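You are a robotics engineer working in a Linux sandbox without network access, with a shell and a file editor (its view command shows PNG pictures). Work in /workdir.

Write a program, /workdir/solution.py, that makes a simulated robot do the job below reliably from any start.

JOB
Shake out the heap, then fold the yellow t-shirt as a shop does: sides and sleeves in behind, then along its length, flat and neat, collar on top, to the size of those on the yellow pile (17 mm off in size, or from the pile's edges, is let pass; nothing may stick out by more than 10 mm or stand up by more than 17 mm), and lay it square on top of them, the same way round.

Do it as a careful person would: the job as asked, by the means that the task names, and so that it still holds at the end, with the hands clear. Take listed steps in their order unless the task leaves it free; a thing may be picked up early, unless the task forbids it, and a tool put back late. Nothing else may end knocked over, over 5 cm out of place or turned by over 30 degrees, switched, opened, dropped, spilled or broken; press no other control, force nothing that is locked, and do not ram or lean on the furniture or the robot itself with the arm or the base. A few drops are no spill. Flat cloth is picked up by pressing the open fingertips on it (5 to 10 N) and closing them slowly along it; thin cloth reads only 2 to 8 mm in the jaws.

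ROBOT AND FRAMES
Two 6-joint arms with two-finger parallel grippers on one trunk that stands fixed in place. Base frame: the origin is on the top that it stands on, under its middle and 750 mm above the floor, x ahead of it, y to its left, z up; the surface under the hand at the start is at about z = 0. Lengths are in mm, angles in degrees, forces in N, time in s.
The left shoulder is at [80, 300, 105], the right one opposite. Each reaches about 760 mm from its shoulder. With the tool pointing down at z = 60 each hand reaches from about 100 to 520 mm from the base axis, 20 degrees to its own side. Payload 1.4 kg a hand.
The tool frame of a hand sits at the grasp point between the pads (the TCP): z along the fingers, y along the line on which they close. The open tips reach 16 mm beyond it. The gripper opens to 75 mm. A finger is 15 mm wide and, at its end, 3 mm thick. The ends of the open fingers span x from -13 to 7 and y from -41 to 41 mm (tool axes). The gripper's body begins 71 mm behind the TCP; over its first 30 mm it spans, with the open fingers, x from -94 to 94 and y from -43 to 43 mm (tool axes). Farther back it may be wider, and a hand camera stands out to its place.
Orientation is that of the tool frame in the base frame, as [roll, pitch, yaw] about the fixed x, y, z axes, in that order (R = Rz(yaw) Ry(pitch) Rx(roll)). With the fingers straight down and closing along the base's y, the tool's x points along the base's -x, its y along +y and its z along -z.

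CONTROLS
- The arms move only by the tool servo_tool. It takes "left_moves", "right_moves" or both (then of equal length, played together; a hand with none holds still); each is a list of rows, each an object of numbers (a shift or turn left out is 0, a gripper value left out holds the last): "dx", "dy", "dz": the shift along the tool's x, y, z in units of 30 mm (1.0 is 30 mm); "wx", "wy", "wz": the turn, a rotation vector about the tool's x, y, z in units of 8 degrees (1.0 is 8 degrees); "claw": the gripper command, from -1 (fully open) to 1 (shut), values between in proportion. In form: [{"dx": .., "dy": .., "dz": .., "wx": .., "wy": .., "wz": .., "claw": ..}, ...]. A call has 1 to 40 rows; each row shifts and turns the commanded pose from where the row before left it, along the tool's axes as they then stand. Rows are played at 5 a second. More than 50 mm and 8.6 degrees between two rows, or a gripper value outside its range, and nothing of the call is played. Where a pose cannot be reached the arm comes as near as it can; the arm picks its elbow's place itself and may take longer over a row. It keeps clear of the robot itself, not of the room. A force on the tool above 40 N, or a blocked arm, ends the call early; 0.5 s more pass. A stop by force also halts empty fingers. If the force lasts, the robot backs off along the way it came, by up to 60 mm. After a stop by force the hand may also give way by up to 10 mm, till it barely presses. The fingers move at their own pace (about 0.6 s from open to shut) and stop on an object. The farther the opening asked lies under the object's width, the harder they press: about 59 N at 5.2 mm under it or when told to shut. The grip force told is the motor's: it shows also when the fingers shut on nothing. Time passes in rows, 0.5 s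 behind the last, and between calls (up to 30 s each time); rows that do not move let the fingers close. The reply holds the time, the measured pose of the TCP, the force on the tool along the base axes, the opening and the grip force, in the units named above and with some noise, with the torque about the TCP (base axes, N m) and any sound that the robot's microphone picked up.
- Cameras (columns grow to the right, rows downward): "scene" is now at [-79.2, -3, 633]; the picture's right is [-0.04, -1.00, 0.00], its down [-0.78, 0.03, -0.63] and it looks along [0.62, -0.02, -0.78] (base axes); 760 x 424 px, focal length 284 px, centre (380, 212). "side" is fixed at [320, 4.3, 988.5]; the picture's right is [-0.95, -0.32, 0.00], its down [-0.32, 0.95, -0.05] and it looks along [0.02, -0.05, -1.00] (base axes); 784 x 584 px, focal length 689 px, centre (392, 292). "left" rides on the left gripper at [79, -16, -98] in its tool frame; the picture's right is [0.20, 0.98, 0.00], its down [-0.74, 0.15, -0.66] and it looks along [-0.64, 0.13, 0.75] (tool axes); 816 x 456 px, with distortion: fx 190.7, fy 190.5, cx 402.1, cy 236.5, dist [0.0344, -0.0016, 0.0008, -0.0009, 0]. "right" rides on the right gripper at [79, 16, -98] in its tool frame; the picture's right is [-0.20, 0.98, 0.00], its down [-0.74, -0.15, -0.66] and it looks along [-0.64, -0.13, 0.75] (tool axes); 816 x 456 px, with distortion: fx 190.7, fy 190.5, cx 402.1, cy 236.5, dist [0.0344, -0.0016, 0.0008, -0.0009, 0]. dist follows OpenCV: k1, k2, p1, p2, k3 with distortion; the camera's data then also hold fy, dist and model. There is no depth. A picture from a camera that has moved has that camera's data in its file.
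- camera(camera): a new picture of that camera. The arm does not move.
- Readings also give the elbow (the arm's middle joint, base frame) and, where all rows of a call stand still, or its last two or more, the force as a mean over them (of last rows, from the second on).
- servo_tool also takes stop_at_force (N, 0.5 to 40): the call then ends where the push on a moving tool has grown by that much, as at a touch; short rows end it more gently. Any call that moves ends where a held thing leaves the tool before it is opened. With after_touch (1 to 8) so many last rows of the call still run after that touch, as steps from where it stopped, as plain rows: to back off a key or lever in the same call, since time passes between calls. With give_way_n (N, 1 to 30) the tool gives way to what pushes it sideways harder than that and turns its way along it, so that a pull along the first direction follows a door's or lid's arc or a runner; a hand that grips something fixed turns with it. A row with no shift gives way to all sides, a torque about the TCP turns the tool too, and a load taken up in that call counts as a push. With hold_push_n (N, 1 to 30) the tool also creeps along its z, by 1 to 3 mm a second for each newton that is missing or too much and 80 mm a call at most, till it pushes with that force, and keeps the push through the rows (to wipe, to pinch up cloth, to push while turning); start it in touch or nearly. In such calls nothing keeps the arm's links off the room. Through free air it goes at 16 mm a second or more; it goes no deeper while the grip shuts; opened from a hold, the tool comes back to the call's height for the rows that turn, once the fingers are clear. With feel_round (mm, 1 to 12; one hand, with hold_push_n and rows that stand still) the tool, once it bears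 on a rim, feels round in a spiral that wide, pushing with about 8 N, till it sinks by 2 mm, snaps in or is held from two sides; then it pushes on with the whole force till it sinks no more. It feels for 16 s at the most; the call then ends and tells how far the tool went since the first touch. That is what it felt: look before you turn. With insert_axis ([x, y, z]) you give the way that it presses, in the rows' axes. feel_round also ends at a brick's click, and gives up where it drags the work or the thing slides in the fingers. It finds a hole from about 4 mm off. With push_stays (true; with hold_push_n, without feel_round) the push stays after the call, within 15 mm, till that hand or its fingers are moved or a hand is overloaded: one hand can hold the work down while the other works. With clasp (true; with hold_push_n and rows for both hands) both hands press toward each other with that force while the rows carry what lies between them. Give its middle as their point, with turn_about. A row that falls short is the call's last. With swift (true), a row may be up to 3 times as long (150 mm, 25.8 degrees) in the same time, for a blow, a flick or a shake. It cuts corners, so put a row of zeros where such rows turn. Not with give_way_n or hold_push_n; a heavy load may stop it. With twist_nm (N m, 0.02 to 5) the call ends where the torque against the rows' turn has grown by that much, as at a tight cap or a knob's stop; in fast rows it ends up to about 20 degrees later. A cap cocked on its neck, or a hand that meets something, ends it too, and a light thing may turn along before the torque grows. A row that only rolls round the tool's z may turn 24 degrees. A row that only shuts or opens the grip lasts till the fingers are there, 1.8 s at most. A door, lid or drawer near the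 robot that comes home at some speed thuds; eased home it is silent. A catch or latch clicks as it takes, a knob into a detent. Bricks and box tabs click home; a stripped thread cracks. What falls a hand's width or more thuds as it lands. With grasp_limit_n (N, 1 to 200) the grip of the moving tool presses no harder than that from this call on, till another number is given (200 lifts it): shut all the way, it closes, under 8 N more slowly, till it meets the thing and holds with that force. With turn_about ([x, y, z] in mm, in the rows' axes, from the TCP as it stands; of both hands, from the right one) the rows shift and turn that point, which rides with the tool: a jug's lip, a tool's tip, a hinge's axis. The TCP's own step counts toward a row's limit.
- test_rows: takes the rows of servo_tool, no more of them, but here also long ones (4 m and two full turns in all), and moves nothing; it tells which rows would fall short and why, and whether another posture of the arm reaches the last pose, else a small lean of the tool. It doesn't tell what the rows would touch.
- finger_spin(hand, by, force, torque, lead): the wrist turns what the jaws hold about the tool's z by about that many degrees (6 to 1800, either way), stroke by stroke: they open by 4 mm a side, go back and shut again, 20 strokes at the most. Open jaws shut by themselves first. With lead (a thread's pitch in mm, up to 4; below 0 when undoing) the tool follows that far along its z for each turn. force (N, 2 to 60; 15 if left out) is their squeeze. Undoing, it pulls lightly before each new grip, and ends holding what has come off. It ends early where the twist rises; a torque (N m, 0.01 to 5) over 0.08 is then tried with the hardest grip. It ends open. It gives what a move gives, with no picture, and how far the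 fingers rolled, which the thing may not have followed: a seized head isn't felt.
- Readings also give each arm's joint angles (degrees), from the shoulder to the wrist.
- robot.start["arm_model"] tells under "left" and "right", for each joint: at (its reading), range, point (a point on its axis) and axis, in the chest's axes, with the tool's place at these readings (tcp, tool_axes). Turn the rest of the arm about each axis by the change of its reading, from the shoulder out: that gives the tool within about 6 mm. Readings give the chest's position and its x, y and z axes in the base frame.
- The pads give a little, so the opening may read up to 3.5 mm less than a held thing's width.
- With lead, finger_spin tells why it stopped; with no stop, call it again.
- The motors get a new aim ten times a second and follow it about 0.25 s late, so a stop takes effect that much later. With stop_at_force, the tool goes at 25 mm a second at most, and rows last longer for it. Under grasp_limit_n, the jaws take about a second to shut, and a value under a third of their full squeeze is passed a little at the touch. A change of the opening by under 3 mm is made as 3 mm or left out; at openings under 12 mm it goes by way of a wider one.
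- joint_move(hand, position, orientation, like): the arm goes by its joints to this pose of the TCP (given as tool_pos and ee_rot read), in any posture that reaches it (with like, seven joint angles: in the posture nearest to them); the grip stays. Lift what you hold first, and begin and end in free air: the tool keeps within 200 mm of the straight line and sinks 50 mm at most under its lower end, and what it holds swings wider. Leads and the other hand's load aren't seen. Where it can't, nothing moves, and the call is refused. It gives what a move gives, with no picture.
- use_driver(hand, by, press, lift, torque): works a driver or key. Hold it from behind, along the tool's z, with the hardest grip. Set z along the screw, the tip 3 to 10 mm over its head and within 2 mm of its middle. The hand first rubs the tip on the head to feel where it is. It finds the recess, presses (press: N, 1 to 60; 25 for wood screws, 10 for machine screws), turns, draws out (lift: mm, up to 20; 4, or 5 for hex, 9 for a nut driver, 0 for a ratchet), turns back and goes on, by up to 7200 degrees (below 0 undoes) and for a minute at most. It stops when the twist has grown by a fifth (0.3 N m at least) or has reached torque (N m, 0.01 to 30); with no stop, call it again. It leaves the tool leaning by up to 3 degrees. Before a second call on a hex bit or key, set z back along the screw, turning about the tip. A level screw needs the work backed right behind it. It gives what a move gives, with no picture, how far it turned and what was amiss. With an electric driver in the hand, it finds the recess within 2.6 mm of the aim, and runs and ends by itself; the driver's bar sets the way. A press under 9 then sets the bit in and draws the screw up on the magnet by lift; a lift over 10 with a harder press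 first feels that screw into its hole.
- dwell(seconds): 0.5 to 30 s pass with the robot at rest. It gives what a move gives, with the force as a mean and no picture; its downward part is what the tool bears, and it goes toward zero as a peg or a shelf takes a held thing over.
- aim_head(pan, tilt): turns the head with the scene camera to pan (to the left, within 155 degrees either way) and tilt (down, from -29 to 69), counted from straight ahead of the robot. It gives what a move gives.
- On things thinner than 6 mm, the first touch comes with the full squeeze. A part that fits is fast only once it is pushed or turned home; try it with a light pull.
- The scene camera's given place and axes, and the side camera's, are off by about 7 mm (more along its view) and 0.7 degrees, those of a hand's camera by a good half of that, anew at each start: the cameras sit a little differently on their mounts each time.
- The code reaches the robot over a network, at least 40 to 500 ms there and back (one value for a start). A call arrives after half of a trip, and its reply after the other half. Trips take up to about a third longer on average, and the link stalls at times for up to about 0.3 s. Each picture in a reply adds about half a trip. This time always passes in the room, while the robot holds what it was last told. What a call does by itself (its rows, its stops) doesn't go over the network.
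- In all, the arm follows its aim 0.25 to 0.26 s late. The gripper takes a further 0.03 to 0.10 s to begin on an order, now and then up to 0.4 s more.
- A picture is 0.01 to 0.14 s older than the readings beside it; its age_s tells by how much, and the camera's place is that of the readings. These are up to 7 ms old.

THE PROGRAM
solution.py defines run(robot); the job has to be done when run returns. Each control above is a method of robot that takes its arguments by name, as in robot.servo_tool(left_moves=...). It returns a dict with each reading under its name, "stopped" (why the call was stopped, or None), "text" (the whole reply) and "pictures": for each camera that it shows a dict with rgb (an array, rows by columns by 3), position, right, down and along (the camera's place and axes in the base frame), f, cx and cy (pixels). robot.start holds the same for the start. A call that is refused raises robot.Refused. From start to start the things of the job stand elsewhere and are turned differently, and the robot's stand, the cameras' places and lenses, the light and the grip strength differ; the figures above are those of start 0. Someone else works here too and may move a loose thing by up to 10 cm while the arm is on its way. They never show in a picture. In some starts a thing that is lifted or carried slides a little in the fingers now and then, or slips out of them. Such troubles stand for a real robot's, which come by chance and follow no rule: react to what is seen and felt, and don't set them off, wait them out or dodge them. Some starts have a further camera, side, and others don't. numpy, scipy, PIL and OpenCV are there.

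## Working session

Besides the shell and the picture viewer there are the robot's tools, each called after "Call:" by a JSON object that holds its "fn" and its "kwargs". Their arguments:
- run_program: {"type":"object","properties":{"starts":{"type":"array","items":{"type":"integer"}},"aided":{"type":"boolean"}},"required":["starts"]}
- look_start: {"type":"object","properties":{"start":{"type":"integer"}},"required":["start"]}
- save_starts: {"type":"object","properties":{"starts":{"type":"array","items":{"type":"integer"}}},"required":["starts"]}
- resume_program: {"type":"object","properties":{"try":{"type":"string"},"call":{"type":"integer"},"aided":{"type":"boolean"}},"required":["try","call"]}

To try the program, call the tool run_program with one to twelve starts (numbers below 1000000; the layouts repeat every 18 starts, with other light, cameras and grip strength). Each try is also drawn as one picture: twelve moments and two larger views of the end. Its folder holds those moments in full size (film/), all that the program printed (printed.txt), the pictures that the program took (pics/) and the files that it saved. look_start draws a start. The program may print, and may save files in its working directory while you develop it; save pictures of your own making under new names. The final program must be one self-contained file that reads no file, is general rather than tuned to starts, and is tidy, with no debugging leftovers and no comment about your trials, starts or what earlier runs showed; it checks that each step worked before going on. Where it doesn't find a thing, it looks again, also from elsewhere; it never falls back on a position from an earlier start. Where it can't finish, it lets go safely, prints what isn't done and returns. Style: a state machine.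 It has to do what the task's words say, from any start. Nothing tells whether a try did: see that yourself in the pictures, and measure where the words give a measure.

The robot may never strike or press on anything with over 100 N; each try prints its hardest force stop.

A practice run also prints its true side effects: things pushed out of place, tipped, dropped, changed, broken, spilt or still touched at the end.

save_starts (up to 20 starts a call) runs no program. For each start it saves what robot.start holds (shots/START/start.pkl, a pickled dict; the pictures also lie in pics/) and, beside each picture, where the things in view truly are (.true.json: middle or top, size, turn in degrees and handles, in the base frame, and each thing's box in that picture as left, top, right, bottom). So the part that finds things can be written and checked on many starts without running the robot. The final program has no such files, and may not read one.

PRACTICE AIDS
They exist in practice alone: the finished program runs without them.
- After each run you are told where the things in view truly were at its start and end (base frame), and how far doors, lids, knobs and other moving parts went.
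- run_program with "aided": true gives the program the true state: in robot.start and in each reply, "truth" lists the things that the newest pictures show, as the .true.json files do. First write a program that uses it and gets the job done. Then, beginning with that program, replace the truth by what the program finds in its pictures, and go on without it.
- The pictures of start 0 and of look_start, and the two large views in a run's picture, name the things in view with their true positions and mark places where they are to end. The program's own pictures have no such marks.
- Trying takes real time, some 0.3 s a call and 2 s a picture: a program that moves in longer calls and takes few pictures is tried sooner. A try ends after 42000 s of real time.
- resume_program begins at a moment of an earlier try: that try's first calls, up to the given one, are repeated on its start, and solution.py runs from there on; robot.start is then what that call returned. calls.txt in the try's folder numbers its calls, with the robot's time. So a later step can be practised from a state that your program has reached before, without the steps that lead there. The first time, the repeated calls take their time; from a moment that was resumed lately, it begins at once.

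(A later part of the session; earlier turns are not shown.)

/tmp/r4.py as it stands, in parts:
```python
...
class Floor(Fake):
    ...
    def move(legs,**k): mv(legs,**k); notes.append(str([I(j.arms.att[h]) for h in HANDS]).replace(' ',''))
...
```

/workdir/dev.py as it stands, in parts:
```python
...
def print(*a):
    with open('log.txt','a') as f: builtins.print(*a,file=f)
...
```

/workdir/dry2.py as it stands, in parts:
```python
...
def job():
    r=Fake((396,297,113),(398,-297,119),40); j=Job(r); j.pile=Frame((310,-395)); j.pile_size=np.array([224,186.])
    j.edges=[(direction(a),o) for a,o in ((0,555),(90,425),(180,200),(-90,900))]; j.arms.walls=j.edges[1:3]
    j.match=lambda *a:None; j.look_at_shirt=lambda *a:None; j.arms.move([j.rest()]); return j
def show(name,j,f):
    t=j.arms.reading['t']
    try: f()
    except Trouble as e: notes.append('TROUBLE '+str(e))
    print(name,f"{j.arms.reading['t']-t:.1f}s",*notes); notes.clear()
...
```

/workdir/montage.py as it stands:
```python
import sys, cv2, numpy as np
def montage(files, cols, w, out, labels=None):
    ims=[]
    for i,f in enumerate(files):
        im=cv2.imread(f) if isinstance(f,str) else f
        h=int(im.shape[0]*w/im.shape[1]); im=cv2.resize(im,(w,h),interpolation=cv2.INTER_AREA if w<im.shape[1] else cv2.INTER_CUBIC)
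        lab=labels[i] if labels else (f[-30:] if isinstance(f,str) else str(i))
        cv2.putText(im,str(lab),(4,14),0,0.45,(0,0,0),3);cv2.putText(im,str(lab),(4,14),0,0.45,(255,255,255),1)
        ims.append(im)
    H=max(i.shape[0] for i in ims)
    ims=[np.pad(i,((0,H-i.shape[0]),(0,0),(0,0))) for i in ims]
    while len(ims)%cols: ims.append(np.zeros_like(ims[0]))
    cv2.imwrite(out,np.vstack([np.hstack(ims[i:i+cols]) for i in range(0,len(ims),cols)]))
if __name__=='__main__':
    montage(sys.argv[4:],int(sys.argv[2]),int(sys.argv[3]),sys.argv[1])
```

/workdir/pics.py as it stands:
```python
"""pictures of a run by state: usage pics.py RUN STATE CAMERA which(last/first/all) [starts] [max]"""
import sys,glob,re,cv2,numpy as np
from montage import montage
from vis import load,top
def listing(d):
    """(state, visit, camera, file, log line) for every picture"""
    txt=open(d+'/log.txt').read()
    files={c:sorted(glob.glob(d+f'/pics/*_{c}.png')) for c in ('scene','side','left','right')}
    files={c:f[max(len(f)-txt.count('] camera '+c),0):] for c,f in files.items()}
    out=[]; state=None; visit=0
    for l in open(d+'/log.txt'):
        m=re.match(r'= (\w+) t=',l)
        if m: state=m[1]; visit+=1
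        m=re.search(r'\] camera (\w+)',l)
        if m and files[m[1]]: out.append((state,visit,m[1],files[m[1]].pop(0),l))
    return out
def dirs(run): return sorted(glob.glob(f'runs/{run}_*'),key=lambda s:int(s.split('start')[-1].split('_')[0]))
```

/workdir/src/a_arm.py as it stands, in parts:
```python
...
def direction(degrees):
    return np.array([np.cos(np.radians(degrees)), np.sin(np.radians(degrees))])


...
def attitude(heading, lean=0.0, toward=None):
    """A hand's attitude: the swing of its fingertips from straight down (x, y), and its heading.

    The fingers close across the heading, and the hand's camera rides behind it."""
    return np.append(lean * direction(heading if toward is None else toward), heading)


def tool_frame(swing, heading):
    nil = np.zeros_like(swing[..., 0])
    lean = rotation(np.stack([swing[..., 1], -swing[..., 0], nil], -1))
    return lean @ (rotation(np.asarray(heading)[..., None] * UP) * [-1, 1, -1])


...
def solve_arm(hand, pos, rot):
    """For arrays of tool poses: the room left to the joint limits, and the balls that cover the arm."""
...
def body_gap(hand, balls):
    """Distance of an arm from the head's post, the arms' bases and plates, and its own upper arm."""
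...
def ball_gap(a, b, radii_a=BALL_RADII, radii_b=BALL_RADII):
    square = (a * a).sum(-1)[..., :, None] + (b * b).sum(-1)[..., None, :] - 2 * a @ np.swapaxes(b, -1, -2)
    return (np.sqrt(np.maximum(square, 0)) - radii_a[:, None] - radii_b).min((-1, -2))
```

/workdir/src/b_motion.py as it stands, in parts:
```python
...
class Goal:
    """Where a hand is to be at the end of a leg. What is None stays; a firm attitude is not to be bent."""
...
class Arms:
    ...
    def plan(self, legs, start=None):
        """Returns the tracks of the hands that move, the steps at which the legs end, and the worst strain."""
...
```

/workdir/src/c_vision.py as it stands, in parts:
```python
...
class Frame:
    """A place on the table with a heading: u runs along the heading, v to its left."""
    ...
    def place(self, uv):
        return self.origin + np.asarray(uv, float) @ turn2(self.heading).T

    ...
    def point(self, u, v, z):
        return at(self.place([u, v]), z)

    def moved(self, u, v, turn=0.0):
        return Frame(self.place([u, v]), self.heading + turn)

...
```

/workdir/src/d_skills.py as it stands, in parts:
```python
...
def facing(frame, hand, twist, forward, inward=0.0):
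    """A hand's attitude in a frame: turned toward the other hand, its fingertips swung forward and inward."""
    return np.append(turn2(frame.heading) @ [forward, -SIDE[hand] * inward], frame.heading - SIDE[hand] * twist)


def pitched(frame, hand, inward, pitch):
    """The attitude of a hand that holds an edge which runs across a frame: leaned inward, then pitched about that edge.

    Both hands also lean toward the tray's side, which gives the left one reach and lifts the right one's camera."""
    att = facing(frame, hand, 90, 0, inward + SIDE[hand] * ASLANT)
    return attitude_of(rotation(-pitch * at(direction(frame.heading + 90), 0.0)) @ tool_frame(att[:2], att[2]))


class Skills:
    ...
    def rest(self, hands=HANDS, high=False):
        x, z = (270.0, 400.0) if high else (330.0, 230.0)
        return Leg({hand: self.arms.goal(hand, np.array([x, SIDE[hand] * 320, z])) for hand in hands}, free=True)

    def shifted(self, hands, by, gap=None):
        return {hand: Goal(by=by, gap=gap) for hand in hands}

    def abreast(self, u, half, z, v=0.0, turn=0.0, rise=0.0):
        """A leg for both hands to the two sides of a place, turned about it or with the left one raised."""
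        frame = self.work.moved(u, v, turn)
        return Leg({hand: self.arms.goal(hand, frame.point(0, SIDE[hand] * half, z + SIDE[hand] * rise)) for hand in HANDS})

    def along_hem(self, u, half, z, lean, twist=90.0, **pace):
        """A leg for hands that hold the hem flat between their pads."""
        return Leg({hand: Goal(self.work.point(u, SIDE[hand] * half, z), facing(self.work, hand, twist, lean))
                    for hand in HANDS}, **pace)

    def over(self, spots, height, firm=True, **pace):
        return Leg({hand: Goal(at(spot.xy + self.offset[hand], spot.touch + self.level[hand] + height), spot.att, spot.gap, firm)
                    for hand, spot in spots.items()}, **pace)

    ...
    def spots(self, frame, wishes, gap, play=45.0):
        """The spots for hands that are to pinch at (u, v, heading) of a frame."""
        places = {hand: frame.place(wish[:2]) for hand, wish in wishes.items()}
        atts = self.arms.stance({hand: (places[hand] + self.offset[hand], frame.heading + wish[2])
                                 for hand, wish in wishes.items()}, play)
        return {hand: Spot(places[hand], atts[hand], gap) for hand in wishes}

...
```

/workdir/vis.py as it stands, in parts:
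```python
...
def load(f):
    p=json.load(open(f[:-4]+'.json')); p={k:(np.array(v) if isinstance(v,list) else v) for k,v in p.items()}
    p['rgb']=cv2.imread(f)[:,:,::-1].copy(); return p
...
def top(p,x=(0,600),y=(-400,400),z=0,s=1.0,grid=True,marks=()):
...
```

View /workdir/v/a.png

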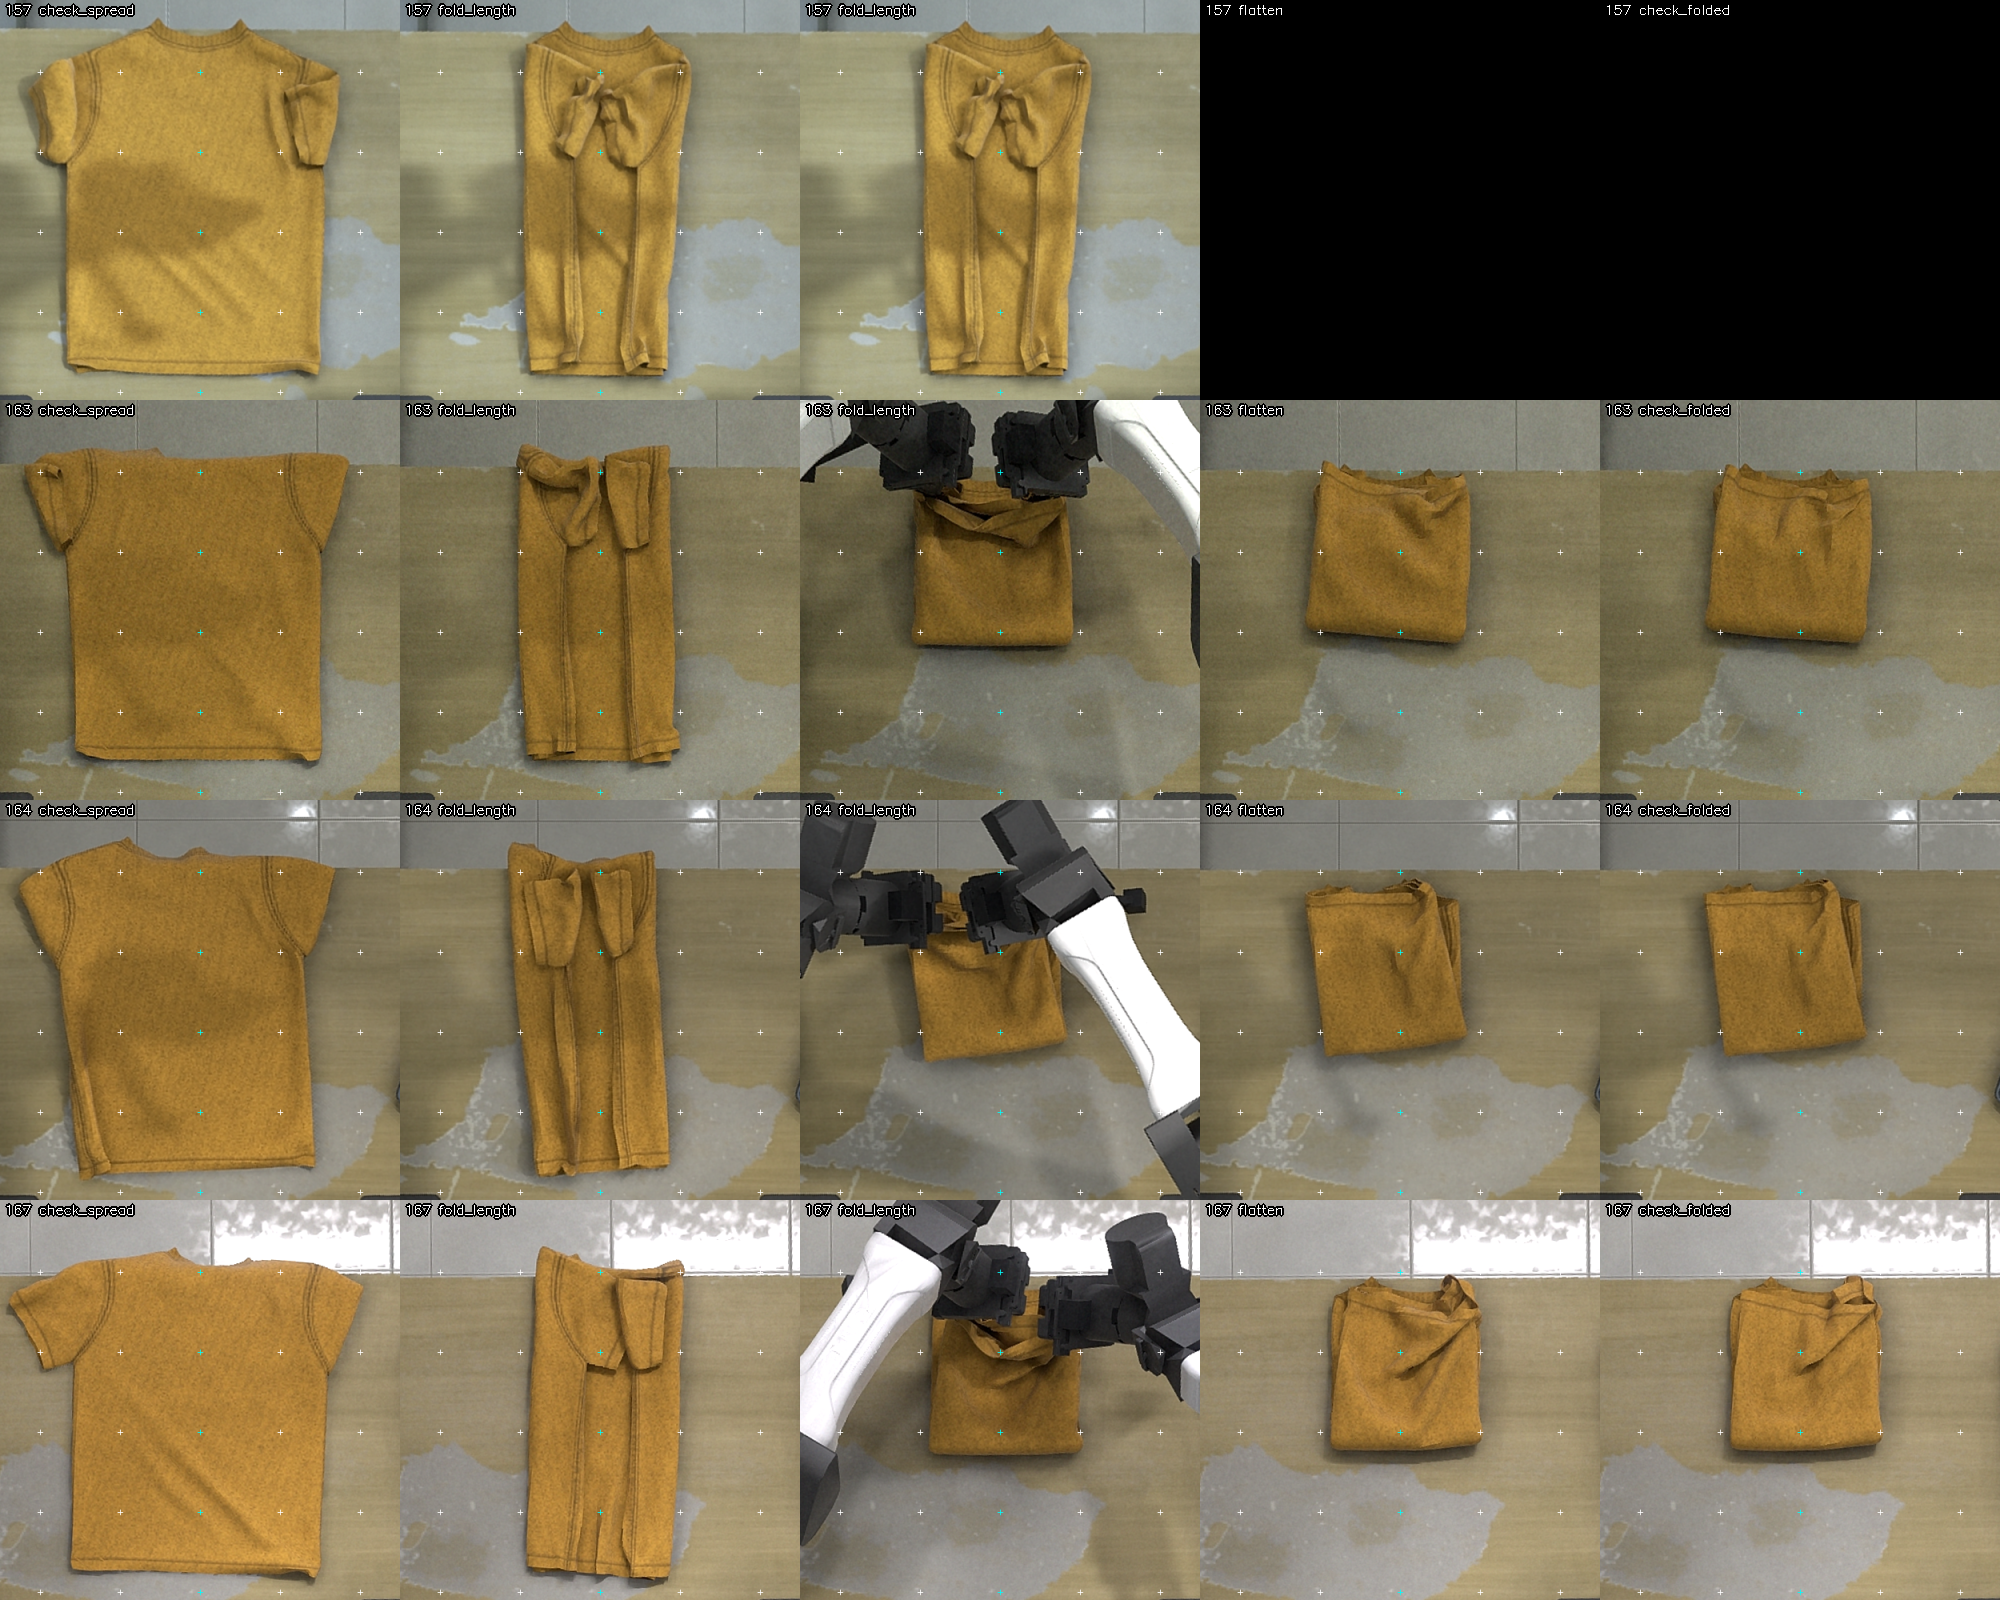

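```bash
cd /workdir && cat > /tmp/hs2.py <<'E'
import re,sys,glob,numpy as np
sys.path.insert(0,'/workdir')
from pics import dirs
rows=[]
for run in sys.argv[1:]:
  for d in dirs(run):
    txt=open(d+'/log.txt').read(); B=re.split(r'\n(?== \w+ t=)',txt)
    for i,b in enumerate(B):
        if not b.startswith('= take_hem') or 'hang area' not in b: continue
        ls=b.split('\n'); k=[j for j,l in enumerate(ls) if 'hang area' in l][-1]
        c=np.array(eval(re.search(r'(\[\[.*\]\]) n',ls[k-1])[1])); n=eval(re.search(r' n(\[.*?\])',ls[k-1])[1])
        mv=[l for l in ls[:k] if '| l' in l][-1]; L=np.array(eval(re.search(r'\| l\d+ (\[.*?\])',mv)[1])); R=np.array(eval(re.search(r'\| r\d+ (\[.*?\])',mv)[1]))
        g=re.findall(r' g([\d.]+)/',mv); m=re.search(r'area (\d+)k print (\d+) at (.*?) depths (\[.*?\]) half (\d+)',ls[k]); dep=eval(m[4]); pz=eval(m[3])
        hem=c[:2]; hem=hem[np.argsort(-hem[:,1])]
        rows.append((round((L[2]+R[2])/2-n[2]),d[-3:],'gap',g,'med',int(np.median(dep)),'max',max(dep),'print',int((L[2]+R[2])/2-pz[1]) if pz else None,'area',m[1],'half',re.search(r'hem half (\d+)',b)[1],'L',(hem[0]-L).round().astype(int).tolist(),'R',(hem[1]-R).round().astype(int).tolist(),'ndx',n[0]-420))
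for r in sorted(rows): print(*r)
E
python /tmp/hs2.py 061 055
cat > /tmp/m.py <<'E'
import sys; sys.path.insert(0,'/workdir')
from pics import *
A=listing('runs/061_start167'); f=lambda st,c:[e[3] for e in A if e[0]==st and e[2]==c]
box=((250,550),(-400,-100))
ims=[top(load(f('sight_pile','scene')[0]),*box,46,0.7),top(load(f('sight_pile','left')[0]),*box,46,0.7),top(load(f('sight_pile','right')[1]),*box,46,0.7),cv2.imread(f('sight_pile','left')[0])]
montage(ims,4,480,'v/a.png',['scene','left','right','left raw'])
E
python /tmp/m.py
```

```text
-1 148 gap ['1.7', '1.8'] med 398 max 418 print 167 area 97 half 134 L [48, -78, -434] R [33, 5, -329] ndx 1
222 151 gap ['2.2', '2.2'] med 304 max 318 print None area 48 half 141 L [-13, -50, -189] R [16, -12, -4] ndx 81
345 160 gap ['4.3', '2.8'] med 330 max 348 print 221 area 78 half 150 L [33, -30, -36] R [3, -8, 3] ndx 35
348 160 gap ['5.2', '2.4'] med 340 max 367 print 233 area 78 half 148 L [15, -30, -26] R [1, 1, 4] ndx 25
359 160 gap ['4.2', '1.8'] med 353 max 364 print 238 area 83 half 144 L [19, -4, -17] R [12, 0, 2] ndx 19
360 147 gap ['1.9', '3.1'] med 348 max 375 print 190 area 80 half 135 L [30, 10, 1] R [-7, 53, -12] ndx 37
362 150 gap ['2.2', '2.4'] med 332 max 335 print 222 area 85 half 141 L [-19, -31, -33] R [-3, -16, -8] ndx 40
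362 154 gap ['2.9', '3.8'] med 321 max 334 print 191 area 77 half 140 L [8, 16, 16] R [5, 28, -16] ndx 51
362 168 gap ['2.5', '3.1'] med 319 max 328 print 209 area 76 half 140 L [11, -9, -9] R [11, -14, -14] ndx 26
364 156 gap ['3.6', '2.3'] med 334 max 351 print 225 area 80 half 143 L [26, -7, -9] R [13, -17, -2] ndx 29
367 148 gap ['2.1', '3.4'] med 361 max 372 print 262 area 86 half 139 L [-1, 2, -29] R [20, -13, -22] ndx 20
368 168 gap ['2.3', '2.7'] med 318 max 351 print None area 69 half 135 L [15, 21, -7] R [5, 2, 0] ndx 13
379 161 gap ['1.3', '2.3'] med 341 max 367 print 254 area 79 half 135 L [-18, -27, -27] R [13, -25, -12] ndx 18
387 153 gap ['2.2', '2.1'] med 381 max 404 print 288 area 99 half 142 L [-10, 9, 10] R [-5, -8, 16] ndx 0
388 154 gap ['3.8', '2.2'] med 340 max 373 print None area 77 half 142 L [19, 4, -5] R [24, -8, -34] ndx 12
392 161 gap ['2.3', '2.6'] med 357 max 374 print 254 area 84 half 134 L [12, 5, -6] R [16, -13, -17] ndx 37
396 144 gap ['2.3', '2.3'] med 348 max 354 print 238 area 84 half 138 L [12, -4, -8] R [22, -16, -12] ndx 27
402 155 gap ['2.5', '2.0'] med 386 max 394 print 274 area 102 half 145 L [-15, -1, 17] R [22, -8, -20] ndx 25
402 157 gap ['1.8', '3.2'] med 361 max 379 print None area 87 half 139 L [33, 8, -17] R [12, -20, -4] ndx 34
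402 168 gap ['2.3', '2.1'] med 356 max 376 print None area 91 half 141 L [16, 18, 2] R [9, -4, -1] ndx 15
404 146 gap ['2.6', '2.9'] med 369 max 383 print 258 area 94 half 141 L [-2, 11, 3] R [3, -13, 2] ndx 27
406 163 gap ['1.4', '2.2'] med 374 max 385 print 283 area 85 half 142 L [6, -13, -7] R [10, -12, 1] ndx 30
409 145 gap ['2.6', '1.9'] med 390 max 396 print 280 area 99 half 141 L [5, 5, 1] R [11, 4, 0] ndx 29
410 164 gap ['2.2', '1.8'] med 386 max 406 print 276 area 90 half 129 L [-5, -9, 6] R [-3, -8, -8] ndx 24
410 165 gap ['1.8', '2.4'] med 361 max 376 print 275 area 82 half 136 L [11, -2, 3] R [13, -17, -12] ndx 29
410 167 gap ['1.6', '2.7'] med 383 max 395 print 272 area 87 half 129 L [5, 7, -13] R [4, -2, 0] ndx 18
411 151 gap ['2.2', '2.5'] med 378 max 383 print 273 area 90 half 142 L [19, 7, -9] R [6, -10, -3] ndx 44
412 152 gap ['2.1', '2.4'] med 394 max 405 print 309 area 99 half 130 L [4, -11, -15] R [11, -10, 0] ndx 26
413 157 gap ['1.4', '2.2'] med 375 max 396 print 275 area 91 half 143 L [25, 1, -14] R [-2, -11, -12] ndx 23
414 149 gap ['2.5', '1.8'] med 377 max 409 print 282 area 89 half 140 L [6, 6, -8] R [15, -3, 0] ndx 45
415 147 gap ['2.9', '1.7'] med 381 max 417 print None area 93 half 134 L [1, 14, -7] R [18, -21, -16] ndx 7
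425 162 gap ['2.0', '1.7'] med 385 max 409 print None area 94 half 142 L [1, 11, 0] R [22, -11, -19] ndx 21
427 159 gap ['1.6', '2.2'] med 419 max 440 print None area 93 half 138 L [14, 5, -16] R [15, -7, -9] ndx 17
```

View /workdir/v/a.png

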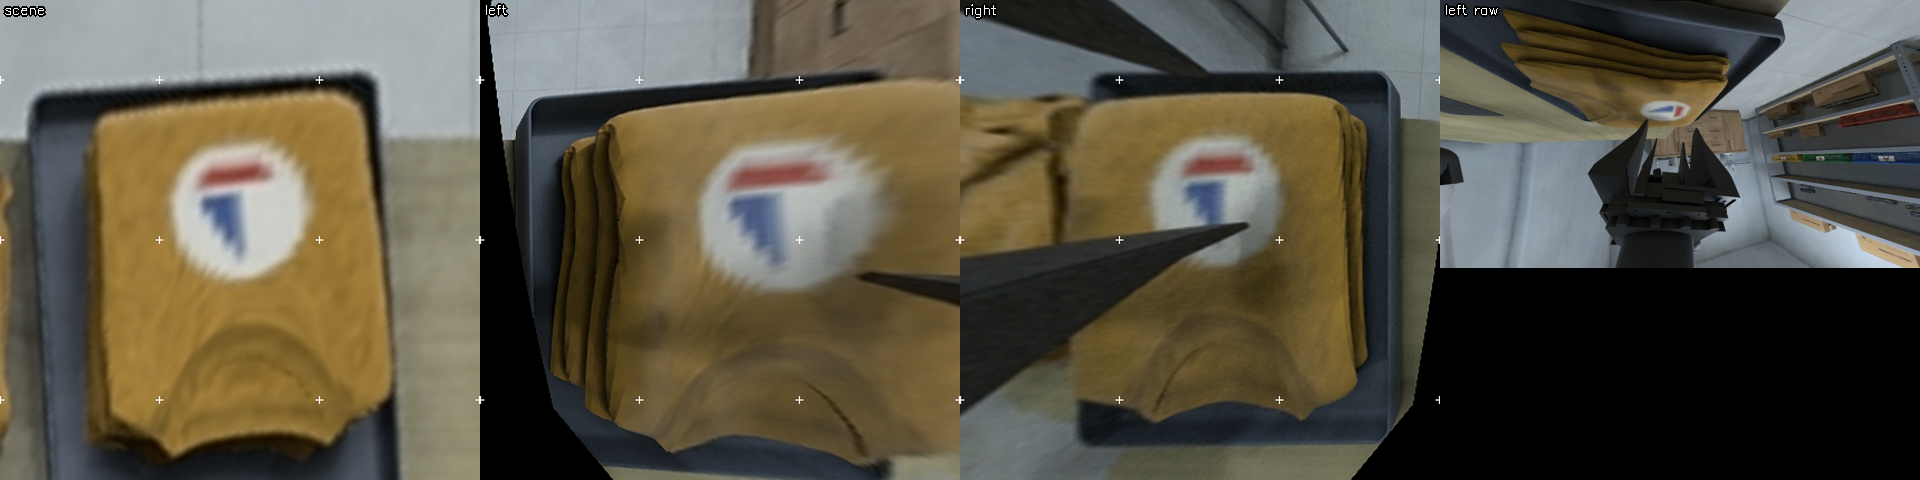

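```bash
cd /workdir && cp /tmp/r4.py dry4.py && cat > /tmp/k1.py <<'E'
exec(open('/workdir/dry4.py').read().split("if __name__=='__main__':\n for")[0])
j=job(); A=j.arms
def gaps(x,yl,yr,lean,tw,z=22):
    B={};o=[]
    for h,y in (('left',yl),('right',yr)):
        att=attitude(-tw*SIDE[h],lean); sl,B[h]=solve_arm(h,np.array([x,y,z]),tool_frame(att[:2],att[2])); o+=[sl,body_gap(h,B[h]),(B[h][3:,2]-BALL_RADII[3:]).min()]
    return I(o+[ball_gap(B['left'],B['right'])])
for x in (118,130,150):
  for half in (50,58,66):
    for lean,tw in ((32,108),(36,108),(40,108),(44,108),(40,100),(40,116)):
        print(x,half,lean,tw,gaps(x,half,-half,lean,tw))
fr=Frame((290,0),0)
for lean in (26,30,34):
  for h in HANDS:
    att=pitched(fr,h,lean,32); sl,B=solve_arm(h,np.array([290,70*SIDE[h],20.]),tool_frame(att[:2],att[2])); print(lean,h,I(att),I(B[:,2]-BALL_RADII))
E
python /tmp/k1.py; grep -h "bundle\|stacked\|across" runs/05[6-9]_*/log.txt runs/060*/log.txt
```

```text
118 50 32 108 [31, 19, 52, 31, 19, 52, -19]
118 50 36 108 [28, 22, 42, 28, 22, 42, -13]
118 50 40 108 [25, 18, 33, 25, 18, 33, 0]
118 50 44 108 [22, 14, 24, 22, 14, 24, 13]
118 50 40 100 [23, 2, 33, 23, 2, 33, 10]
118 50 40 116 [28, 33, 33, 28, 33, 33, -9]
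118 58 32 108 [30, 22, 52, 30, 22, 52, -9]
118 58 36 108 [27, 20, 42, 27, 20, 42, 3]
118 58 40 108 [24, 16, 33, 24, 16, 33, 16]
118 58 44 108 [21, 12, 24, 21, 12, 24, 29]
118 58 40 100 [22, 0, 33, 22, 0, 33, 26]
118 58 40 116 [27, 33, 33, 27, 33, 33, 7]
118 66 32 108 [29, 24, 52, 29, 24, 52, 7]
118 66 36 108 [26, 19, 42, 26, 19, 42, 19]
118 66 40 108 [23, 14, 33, 23, 14, 33, 32]
118 66 44 108 [20, 10, 24, 20, 10, 24, 45]
118 66 40 100 [21, -2, 33, 21, -2, 33, 42]
118 66 40 116 [26, 31, 33, 26, 31, 33, 23]
130 50 32 108 [33, 28, 52, 33, 28, 52, -19]
130 50 36 108 [29, 32, 42, 29, 32, 42, -13]
130 50 40 108 [27, 28, 33, 27, 28, 33, 0]
130 50 44 108 [24, 25, 24, 24, 25, 24, 13]
130 50 40 100 [24, 11, 33, 24, 11, 33, 10]
130 50 40 116 [29, 41, 33, 29, 41, 33, -9]
130 58 32 108 [31, 31, 52, 31, 31, 52, -9]
130 58 36 108 [28, 30, 42, 28, 30, 42, 3]
130 58 40 108 [25, 26, 33, 25, 26, 33, 16]
130 58 44 108 [23, 23, 24, 23, 23, 24, 29]
130 58 40 100 [23, 9, 33, 23, 9, 33, 26]
130 58 40 116 [28, 44, 33, 28, 44, 33, 7]
130 66 32 108 [30, 33, 52, 30, 33, 52, 7]
130 66 36 108 [27, 29, 42, 27, 29, 42, 19]
130 66 40 108 [24, 25, 33, 24, 25, 33, 32]
130 66 44 108 [22, 22, 24, 22, 22, 24, 45]
130 66 40 100 [22, 8, 33, 22, 8, 33, 42]
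130 66 40 116 [27, 42, 33, 27, 42, 33, 23]
150 50 32 108 [35, 44, 52, 35, 44, 52, -19]
150 50 36 108 [32, 49, 42, 32, 49, 42, -13]
150 50 40 108 [29, 46, 33, 29, 46, 33, 0]
150 50 44 108 [26, 43, 24, 26, 43, 24, 13]
150 50 40 100 [26, 29, 33, 26, 29, 33, 10]
150 50 40 116 [32, 57, 33, 32, 57, 33, -9]
150 58 32 108 [33, 47, 52, 33, 47, 52, -9]
150 58 36 108 [31, 48, 42, 31, 48, 42, 3]
150 58 40 108 [28, 44, 33, 28, 44, 33, 16]
150 58 44 108 [25, 42, 24, 25, 42, 24, 29]
150 58 40 100 [25, 27, 33, 25, 27, 33, 26]
150 58 40 116 [31, 60, 33, 31, 60, 33, 7]
150 66 32 108 [32, 50, 52, 32, 50, 52, 7]
150 66 36 108 [30, 47, 42, 30, 47, 42, 19]
150 66 40 108 [27, 43, 33, 27, 43, 33, 32]
150 66 44 108 [24, 41, 24, 24, 41, 24, 45]
150 66 40 100 [24, 26, 33, 24, 26, 33, 42]
150 66 40 116 [30, 54, 33, 30, 54, 33, 23]
26 left [28, -38, -101] [7, 66, 4, 113, 65, 108, 25, 75, 115, 160, 151, 229, 258, 294, 235, 148]
26 right [31, 17, 95] [4, 68, 4, 99, 50, 115, 62, 98, 125, 157, 173, 246, 268, 299, 238, 150]
30 left [26, -42, -102] [7, 65, 3, 115, 66, 105, 17, 69, 111, 158, 145, 225, 255, 294, 234, 148]
30 right [31, 21, 96] [5, 68, 4, 103, 53, 115, 55, 94, 124, 160, 170, 243, 267, 299, 238, 150]
34 left [25, -46, -103] [7, 64, 3, 116, 68, 102, 9, 63, 106, 155, 138, 220, 253, 293, 234, 148]
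34 right [30, 25, 97] [5, 68, 4, 106, 57, 114, 48, 90, 123, 161, 166, 241, 265, 298, 237, 150]
=   corners [[343, 70], [327, -92]] across [55, -56]
=   corners [[346, 66], [338, -77]] across [55, -56]
=   bundle [217, 178, 188] [372, 1] pile [228, 186]
=   bundle [217, 179, 188] [372, 1] pile [228, 186]
=   bundle [217, 179, 188] [372, 1] pile [228, 186]
=   across [71, -73]
=   bundle [217, 179, 188] [372, 1] pile [228, 186]
=   across [65, -67]
```

```bash
cd /workdir && cat > /tmp/k2.py <<'E'
exec(open('/workdir/dry4.py').read().split("if __name__=='__main__':\n for")[0])
def trace(j,legs,every=3):
    tr,ends,w=j.arms.plan(legs); B={}
    for h,t in tr.items(): sl,B[h]=solve_arm(h,t[:,:3],tool_frame(t[:,3:5],t[:,5])); B[h+'s']=sl
    for k in sorted(set(list(range(0,len(t),every))+ends)):
        D=np.linalg.norm(B['left'][k][:,None]-B['right'][k],axis=-1)-BALL_RADII[:,None]-BALL_RADII
        print(k,*[I(tr[h][k,:6]) for h in HANDS],'slack',I([B[h+'s'][k] for h in HANDS]),'body',I([body_gap(h,B[h][k]) for h in HANDS]),'gap',round(D.min()),np.unravel_index(D.argmin(),D.shape),'*'*(k in ends))
if __name__=='__main__':
  j=job(); j.arms.gap=dict(left=0.,right=0.); j.arms.move([j.along_hem(420,146,490,82)]); j.half_span=146
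  trace(j,[j.abreast(u,146,z,v,turn) for u,v,z,turn in ((380, 20, 450, -45), (345, 110, 390, -80), (325, 130, 200, -88), (315, -85, 40, -98))])
E
python /tmp/k2.py | sed 's/np.int64//g'
```

```text
0 [420, 146, 490, 82, 0, -90] [420, -146, 490, 82, 0, 90] slack [27, 27] body [200, 200] gap 98 ((4), (4)) 
3 [436, 140, 480, 79, -7, -73] [384, -130, 480, 74, 13, 79] slack [19, 17] body [188, 165] gap 86 ((4), (4)) 
6 [452, 135, 470, 76, -14, -56] [348, -115, 470, 67, 26, 68] slack [12, 13] body [180, 139] gap 123 ((4), (4)) 
9 [467, 129, 460, 72, -22, -40] [313, -99, 460, 59, 38, 56] slack [9, 16] body [178, 137] gap 170 ((8), (4)) 
12 [483, 123, 450, 69, -29, -23] [277, -83, 450, 51, 51, 45] slack [8, 26] body [184, 159] gap 203 ((2), (0)) *
15 [484, 126, 437, 67, -27, -22] [261, -47, 437, 45, 52, 50] slack [8, 23] body [178, 154] gap 186 ((10), (4)) 
18 [486, 128, 424, 64, -26, -22] [244, -11, 424, 38, 53, 56] slack [8, 21] body [172, 150] gap 161 ((10), (4)) 
21 [487, 131, 411, 62, -25, -22] [228, 25, 411, 32, 54, 61] slack [8, 18] body [166, 147] gap 143 ((10), (4)) 
24 [488, 134, 399, 60, -23, -21] [212, 61, 399, 25, 55, 66] slack [8, 16] body [159, 147] gap 117 ((12), (0)) 
26 [489, 135, 390, 58, -22, -21] [201, 85, 390, 21, 56, 70] slack [8, 14] body [155, 148] gap 92 ((12), (0)) *
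27 [488, 135, 376, 56, -21, -21] [200, 88, 376, 20, 54, 70] slack [8, 14] body [150, 144] gap 90 ((12), (0)) 
30 [484, 135, 336, 48, -18, -21] [195, 96, 336, 16, 46, 71] slack [8, 14] body [134, 132] gap 72 ((12), (4)) 
33 [480, 135, 295, 40, -15, -21] [190, 105, 295, 13, 39, 72] slack [9, 14] body [119, 121] gap 41 ((13), (4)) 
36 [476, 135, 254, 32, -12, -22] [185, 113, 254, 12, 36, 73] slack [9, 22] body [105, 141] gap 21 ((13), (4)) 
39 [472, 135, 214, 24, -9, -22] [181, 122, 214, 11, 37, 74] slack [9, 35] body [92, 149] gap 23 ((13), (4)) 
40 [471, 135, 200, 21, -8, -22] [179, 125, 200, 10, 35, 74] slack [7, 34] body [87, 138] gap 19 ((13), (3)) *
42 [470, 112, 185, 21, -10, -24] [178, 107, 185, 9, 30, 73] slack [11, 31] body [103, 140] gap 25 ((13), (9)) 
45 [468, 78, 162, 21, -11, -27] [177, 80, 162, 9, 28, 72] slack [15, 35] body [124, 127] gap 27 ((13), (9)) 
48 [467, 44, 139, 21, -13, -31] [176, 53, 139, 8, 26, 71] slack [17, 38] body [142, 112] gap 32 ((13), (9)) 
51 [465, 9, 116, 21, -15, -34] [175, 26, 116, 7, 20, 69] slack [17, 35] body [157, 92] gap 21 ((13), (9)) 
54 [463, -25, 93, 21, -17, -38] [173, -1, 93, 7, 18, 68] slack [17, 39] body [170, 76] gap 28 ((13), (9)) 
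57 [462, -60, 70, 21, -19, -41] [172, -29, 70, 7, 16, 67] slack [15, 42] body [181, 67] gap 31 ((12), (9)) 
60 [460, -94, 48, 21, -21, -44] [171, -56, 48, 6, 14, 65] slack [12, 45] body [188, 67] gap 31 ((12), (9)) 
61 [460, -105, 40, 21, -21, -45] [170, -65, 40, 6, 14, 65] slack [10, 46] body [188, 57] gap 31 ((12), (9)) *
```

```bash
cd /workdir && cat > /tmp/k3.py <<'E'
exec(open('/tmp/k2.py').read().split("if __name__=='__main__':\n  j=")[0])
j=job(); j.arms.gap=dict(left=0.,right=0.); j.arms.move([j.along_hem(420,146,490,82)]); j.half_span=146
def leg(u,v,z,turn,tw):
    f=j.work.moved(u,v,turn)
    return Leg({h:Goal(f.point(0,SIDE[h]*138,z),facing(f,h,t,0)) for h,t in zip(HANDS,tw)})
trace(j,[leg(*a) for a in ((385,50,450,-35,(55,100)),(370,120,400,-50,(50,110)),(340,70,220,-78,(45,120)),(324,20,100,-94,(42,125)),(320,-35,28,-100,(40,130)))],4)
for fr in (Frame((320,-45),80),Frame((320,-60),85)):
    j=job(); sp=j.spots(fr,{h:(0,SIDE[h]*142,-90*SIDE[h]) for h in HANDS},34.); print('pick')
    trace(j,[j.over(sp,75,False),j.over(sp,0)],50)
print('lay')
for half in (225,180):
  j=job(); j.arms.move([j.abreast(400,half+14,490)])
  trace(j,[j.abreast(u,half,z) for u,z in ((228,400),(228,312),(330,266),(450,229),(455,160))],50)
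E
python /tmp/k3.py | sed 's/np.int64//g'
```

```text
0 [420, 146, 490, 82, 0, -90] [420, -146, 490, 82, 0, 90] slack [27, 27] body [200, 200] gap 98 ((4), (4)) 
4 [436, 152, 475, 75, -8, -90] [378, -116, 475, 69, 16, 81] slack [19, 10] body [201, 149] gap 102 ((4), (4)) 
8 [452, 158, 461, 67, -15, -90] [337, -86, 461, 60, 36, 72] slack [12, 15] body [199, 148] gap 132 ((8), (4)) 
11 [464, 163, 450, 62, -21, -90] [306, -63, 450, 50, 49, 65] slack [8, 19] body [191, 153] gap 138 ((4), (0)) *
12 [465, 168, 444, 60, -20, -91] [301, -53, 444, 48, 49, 64] slack [8, 19] body [190, 152] gap 136 ((4), (0)) 
16 [471, 188, 422, 56, -16, -96] [283, -11, 422, 41, 51, 62] slack [9, 18] body [185, 150] gap 129 ((4), (0)) 
20 [476, 209, 400, 51, -11, -100] [264, 31, 400, 33, 53, 60] slack [11, 19] body [181, 156] gap 121 ((10), (4)) *
24 [476, 181, 355, 44, -11, -106] [249, 34, 355, 27, 46, 56] slack [14, 22] body [179, 144] gap 100 ((10), (4)) 
28 [475, 154, 310, 36, -11, -112] [235, 36, 310, 21, 38, 51] slack [15, 20] body [177, 137] gap 86 ((12), (4)) 
32 [475, 126, 265, 28, -10, -117] [220, 39, 265, 16, 31, 47] slack [14, 18] body [174, 135] gap 54 ((12), (4)) 
36 [475, 99, 220, 20, -10, -123] [205, 41, 220, 10, 23, 42] slack [12, 16] body [171, 136] gap 38 ((12), (4)) *
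40 [470, 67, 176, 15, -8, -128] [198, 37, 176, 10, 24, 38] slack [12, 29] body [171, 132] gap 28 ((12), (9)) 
44 [465, 34, 133, 10, -6, -132] [191, 33, 133, 12, 29, 34] slack [10, 46] body [169, 94] gap 29 ((12), (9)) 
47 [462, 10, 100, 6, -4, -136] [186, 30, 100, 11, 28, 25] slack [8, 52] body [165, 69] gap 17 ((12), (9)) *
48 [461, 2, 91, 6, -5, -137] [186, 25, 91, 11, 28, 23] slack [10, 54] body [168, 63] gap 18 ((12), (9)) 
52 [458, -33, 55, 7, -6, -138] [185, 4, 55, 11, 28, 28] slack [12, 47] body [178, 52] gap 19 ((12), (9)) 
55 [456, -59, 28, 7, -7, -140] [184, -11, 28, 12, 28, 30] slack [11, 40] body [184, 55] gap 20 ((12), (9)) *
pick
0 [330, 320, 230, 26, 2, 4] [330, -320, 230, 26, -2, -4] slack [15, 15] body [104, 104] gap 456 ((13), (13)) 
29 [180, -20, 93, 0, 0, -5] [460, -70, 93, 10, 6, 145] slack [16, 8] body [99, 193] gap 19 ((9), (12)) *
35 [180, -20, 18, 0, 0, -5] [460, -70, 18, 0, 0, 145] slack [32, 8] body [49, 187] gap 25 ((10), (12)) *
pick
0 [330, 320, 230, 26, 2, 4] [330, -320, 230, 26, -2, -4] slack [15, 15] body [104, 104] gap 456 ((13), (13)) 
31 [179, -48, 94, 10, -1, -5] [461, -72, 93, 23, 13, 131] slack [19, 22] body [84, 221] gap 14 ((9), (12)) *
37 [179, -48, 19, 10, -1, -5] [461, -72, 18, 0, 0, 145] slack [35, 8] body [40, 187] gap 24 ((9), (13)) *
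lay
0 [400, 239, 490, 80, -14, -10] [400, -239, 490, 80, 14, 10] slack [20, 20] body [184, 184] gap 357 ((2), (2)) 
14 [228, 225, 400, 57, -25, -24] [228, -225, 400, 57, 25, 24] slack [11, 11] body [99, 99] gap 343 ((2), (2)) *
21 [228, 225, 312, 40, -18, -24] [228, -225, 312, 40, 18, 24] slack [7, 7] body [88, 88] gap 316 ((4), (4)) *
29 [330, 225, 266, 33, -9, -16] [330, -225, 266, 33, 9, 16] slack [15, 15] body [114, 114] gap 308 ((4), (4)) *
38 [450, 225, 229, 26, -5, -11] [450, -225, 229, 26, 5, 11] slack [12, 12] body [104, 104] gap 307 ((4), (4)) *
43 [455, 225, 160, 14, -3, -11] [455, -225, 160, 14, 3, 11] slack [11, 11] body [99, 99] gap 300 ((4), (4)) *
0 [400, 194, 490, 77, -24, -17] [400, -194, 490, 77, 24, 17] slack [19, 19] body [186, 186] gap 276 ((2), (2)) 
14 [228, 180, 400, 50, -36, -18] [228, -180, 400, 50, 36, 36] slack [14, 14] body [117, 109] gap 271 ((2), (2)) *
21 [228, 180, 312, 35, -25, -14] [228, -180, 312, 35, 25, 36] slack [10, 10] body [110, 97] gap 250 ((2), (4)) *
29 [330, 180, 266, 31, -14, -24] [330, -180, 266, 31, 14, 24] slack [16, 16] body [116, 116] gap 213 ((4), (4)) *
38 [450, 180, 229, 25, -8, -17] [450, -180, 229, 25, 8, 17] slack [11, 11] body [100, 100] gap 209 ((4), (4)) *
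43 [455, 180, 160, 13, -4, -17] [455, -180, 160, 13, 4, 17] slack [9, 9] body [94, 94] gap 199 ((4), (4)) *
```

```bash
cd /workdir && cat > /tmp/k3.py <<'E'
exec(open('/tmp/k2.py').read().split("if __name__=='__main__':\n  j=")[0])
j=job(); j.arms.gap=dict(left=0.,right=0.); j.arms.move([j.along_hem(420,146,490,82)]); j.half_span=146
def leg(u,v,z,turn,tw):
    f=j.work.moved(u,v,turn)
    return Leg({h:Goal(f.point(0,SIDE[h]*138,z),facing(f,h,t,0)) for h,t in zip(HANDS,tw)})
legs=[leg(*a) for a in ((395,70,450,-25,(65,95)),(385,170,400,-35,(65,95)),(350,90,215,-55,(55,100)),(330,35,100,-66,(50,105)),(320,-15,28,-72,(50,105)))]
trace(j,legs,4)
j.arms.move(legs); show('',j,lambda:j.arms.move([Leg({'right':Goal(gap=22.,by=at(30*direction(-72),14))}),Leg({'right':Goal(by=55*UP)}),j.rest(['right'])]))
f=Frame(j.work.moved(320,-15,-72).place([0,-138]))
trace(j,[Leg({'left':Goal(at(f.place(280*direction(a)),z),attitude(a-90-42)),'right':Goal()}) for a,z in ((0,32),(-20,26))],4)
for fr in (Frame((315,-100),70),Frame((315,-110),60),Frame((315,-90),80)):
    j=job(); sp=j.spots(fr,{h:(0,SIDE[h]*142,-90*SIDE[h]) for h in HANDS},34.); print('pick')
    trace(j,[j.over(sp,75,False),j.over(sp,0),Leg(j.shifted(HANDS,70*UP)),j.along_hem(380,138,240,45),j.along_hem(420,146,490,82)],50)
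E
python /tmp/k3.py | sed 's/np.int64//g'
```

```text
0 [420, 146, 490, 82, 0, -90] [420, -146, 490, 82, 0, 90] slack [27, 27] body [200, 200] gap 98 ((4), (4)) 
4 [433, 166, 474, 73, -6, -90] [387, -110, 474, 69, 18, 82] slack [19, 11] body [200, 158] gap 104 ((4), (4)) 
8 [447, 185, 458, 65, -13, -90] [353, -73, 458, 57, 36, 74] slack [11, 8] body [193, 136] gap 139 ((8), (4)) 
10 [453, 195, 450, 60, -16, -90] [337, -55, 450, 51, 45, 70] slack [8, 11] body [184, 144] gap 147 ((4), (0)) *
12 [455, 213, 440, 58, -13, -92] [331, -33, 440, 48, 46, 68] slack [8, 11] body [180, 142] gap 144 ((4), (0)) 
16 [460, 248, 420, 53, -8, -96] [318, 12, 420, 41, 49, 64] slack [8, 10] body [172, 143] gap 139 ((4), (0)) 
20 [464, 283, 400, 47, -2, -100] [306, 57, 400, 35, 51, 60] slack [9, 10] body [167, 150] gap 123 ((10), (4)) *
24 [464, 255, 354, 40, -3, -103] [289, 45, 354, 29, 43, 56] slack [9, 13] body [166, 131] gap 112 ((10), (4)) 
28 [464, 226, 308, 32, -4, -105] [271, 34, 308, 23, 34, 52] slack [8, 16] body [166, 118] gap 109 ((10), (4)) 
32 [463, 198, 261, 24, -5, -108] [254, 22, 261, 16, 26, 49] slack [8, 12] body [165, 110] gap 84 ((10), (9)) 
36 [463, 169, 215, 17, -5, -110] [237, 11, 215, 10, 17, 45] slack [7, 10] body [164, 108] gap 65 ((10), (9)) *
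40 [460, 138, 169, 12, -4, -112] [224, -2, 169, 6, 10, 43] slack [10, 12] body [168, 117] gap 52 ((12), (9)) 
44 [457, 107, 123, 7, -3, -115] [211, -15, 123, 2, 3, 40] slack [11, 14] body [171, 128] gap 24 ((12), (9)) 
46 [456, 91, 100, 4, -2, -116] [204, -21, 100, 2, 3, 39] slack [11, 20] body [171, 128] gap 22 ((12), (9)) *
48 [455, 73, 79, 3, -2, -118] [200, -32, 79, 2, 4, 37] slack [12, 26] body [172, 114] gap 26 ((12), (9)) 
52 [452, 37, 38, 1, 0, -121] [191, -52, 38, 2, 4, 34] slack [12, 36] body [172, 94] gap 28 ((12), (9)) 
53 [451, 28, 28, 0, 0, -122] [189, -58, 28, 2, 4, 33] slack [11, 39] body [171, 91] gap 28 ((12), (9)) *
 2.5s
0 [451, 28, 28, 0, 0, -122] [330, -320, 230, 26, -2, -4] slack [11, 15] body [171, 104] gap 204 ((10), (4)) 
4 [461, -21, 30, 5, -5, -128] [330, -320, 230, 26, -2, -4] slack [11, 15] body [179, 104] gap 176 ((10), (2)) 
7 [469, -58, 32, 9, -8, -132] [330, -320, 230, 26, -2, -4] slack [8, 15] body [185, 104] gap 151 ((9), (2)) *
8 [466, -71, 31, 10, -9, -135] [330, -320, 230, 26, -2, -4] slack [9, 15] body [184, 104] gap 140 ((9), (2)) 
12 [457, -126, 28, 13, -15, -146] [330, -320, 230, 26, -2, -4] slack [9, 15] body [176, 104] gap 98 ((9), (2)) 
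14 [452, -153, 26, 15, -17, -152] [330, -320, 230, 26, -2, -4] slack [8, 15] body [166, 104] gap 80 ((9), (2)) *
pick
0 [330, 320, 230, 26, 2, 4] [330, -320, 230, 26, -2, -4] slack [15, 15] body [104, 104] gap 456 ((13), (13)) 
31 [182, -51, 94, 5, -2, -20] [448, -149, 94, 15, -4, 140] slack [17, 8] body [90, 200] gap 19 ((9), (12)) *
37 [182, -51, 19, 5, -2, -20] [448, -149, 19, 8, -6, 140] slack [33, 8] body [41, 206] gap 33 ((10), (12)) *
43 [182, -51, 89, 5, -2, -20] [448, -149, 89, 15, -4, 140] slack [18, 8] body [86, 202] gap 21 ((9), (12)) *
50 [242, 6, 135, 17, -1, -41] [428, -145, 135, 11, -8, 125] slack [16, 14] body [142, 175] gap 18 ((9), (11)) 
66 [380, 138, 240, 45, 0, -90] [380, -138, 240, 39, -3, 82] slack [35, 25] body [174, 147] gap 27 ((9), (9)) *
85 [420, 146, 490, 82, 0, -90] [420, -146, 490, 77, -2, 90] slack [27, 16] body [200, 184] gap 96 ((9), (9)) *
pick
0 [330, 320, 230, 26, 2, 4] [330, -320, 230, 26, -2, -4] slack [15, 15] body [104, 104] gap 456 ((13), (13)) 
30 [192, -39, 93, 0, 0, -30] [438, -181, 94, 4, -4, 135] slack [13, 8] body [105, 181] gap 33 ((9), (12)) *
36 [192, -39, 18, 0, 0, -30] [438, -181, 19, 4, -4, 135] slack [28, 8] body [58, 204] gap 49 ((10), (12)) *
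42 [192, -39, 88, 0, 0, -30] [438, -181, 89, 4, -4, 135] slack [14, 8] body [101, 183] gap 35 ((9), (12)) *
50 [260, 25, 143, 16, 0, -52] [417, -165, 144, 9, -6, 117] slack [14, 12] body [118, 172] gap 24 ((9), (10)) 
64 [380, 138, 240, 45, 0, -90] [380, -138, 240, 39, -3, 88] slack [35, 26] body [174, 154] gap 25 ((9), (9)) *
83 [420, 146, 490, 82, 0, -90] [420, -146, 490, 77, -2, 90] slack [27, 16] body [200, 184] gap 96 ((9), (9)) *
pick
0 [330, 320, 230, 26, 2, 4] [330, -320, 230, 26, -2, -4] slack [15, 15] body [104, 104] gap 456 ((13), (13)) 
32 [175, -65, 94, 5, 0, -5] [455, -115, 93, 16, 7, 140] slack [15, 9] body [101, 210] gap 17 ((9), (12)) *
38 [175, -65, 19, 5, 0, -5] [455, -115, 18, 0, 0, 140] slack [31, 9] body [57, 193] gap 25 ((10), (12)) *
44 [175, -65, 89, 5, 0, -5] [455, -115, 88, 20, 10, 118] slack [16, 31] body [97, 219] gap 19 ((9), (12)) *
50 [226, -15, 126, 15, 0, -26] [436, -120, 126, 19, 4, 87] slack [15, 29] body [116, 190] gap 18 ((9), (11)) 
68 [380, 138, 240, 45, 0, -90] [380, -138, 240, 39, -3, 82] slack [35, 25] body [174, 147] gap 27 ((9), (9)) *
87 [420, 146, 490, 82, 0, -90] [420, -146, 490, 77, -2, 90] slack [27, 16] body [200, 184] gap 96 ((9), (9)) *
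```

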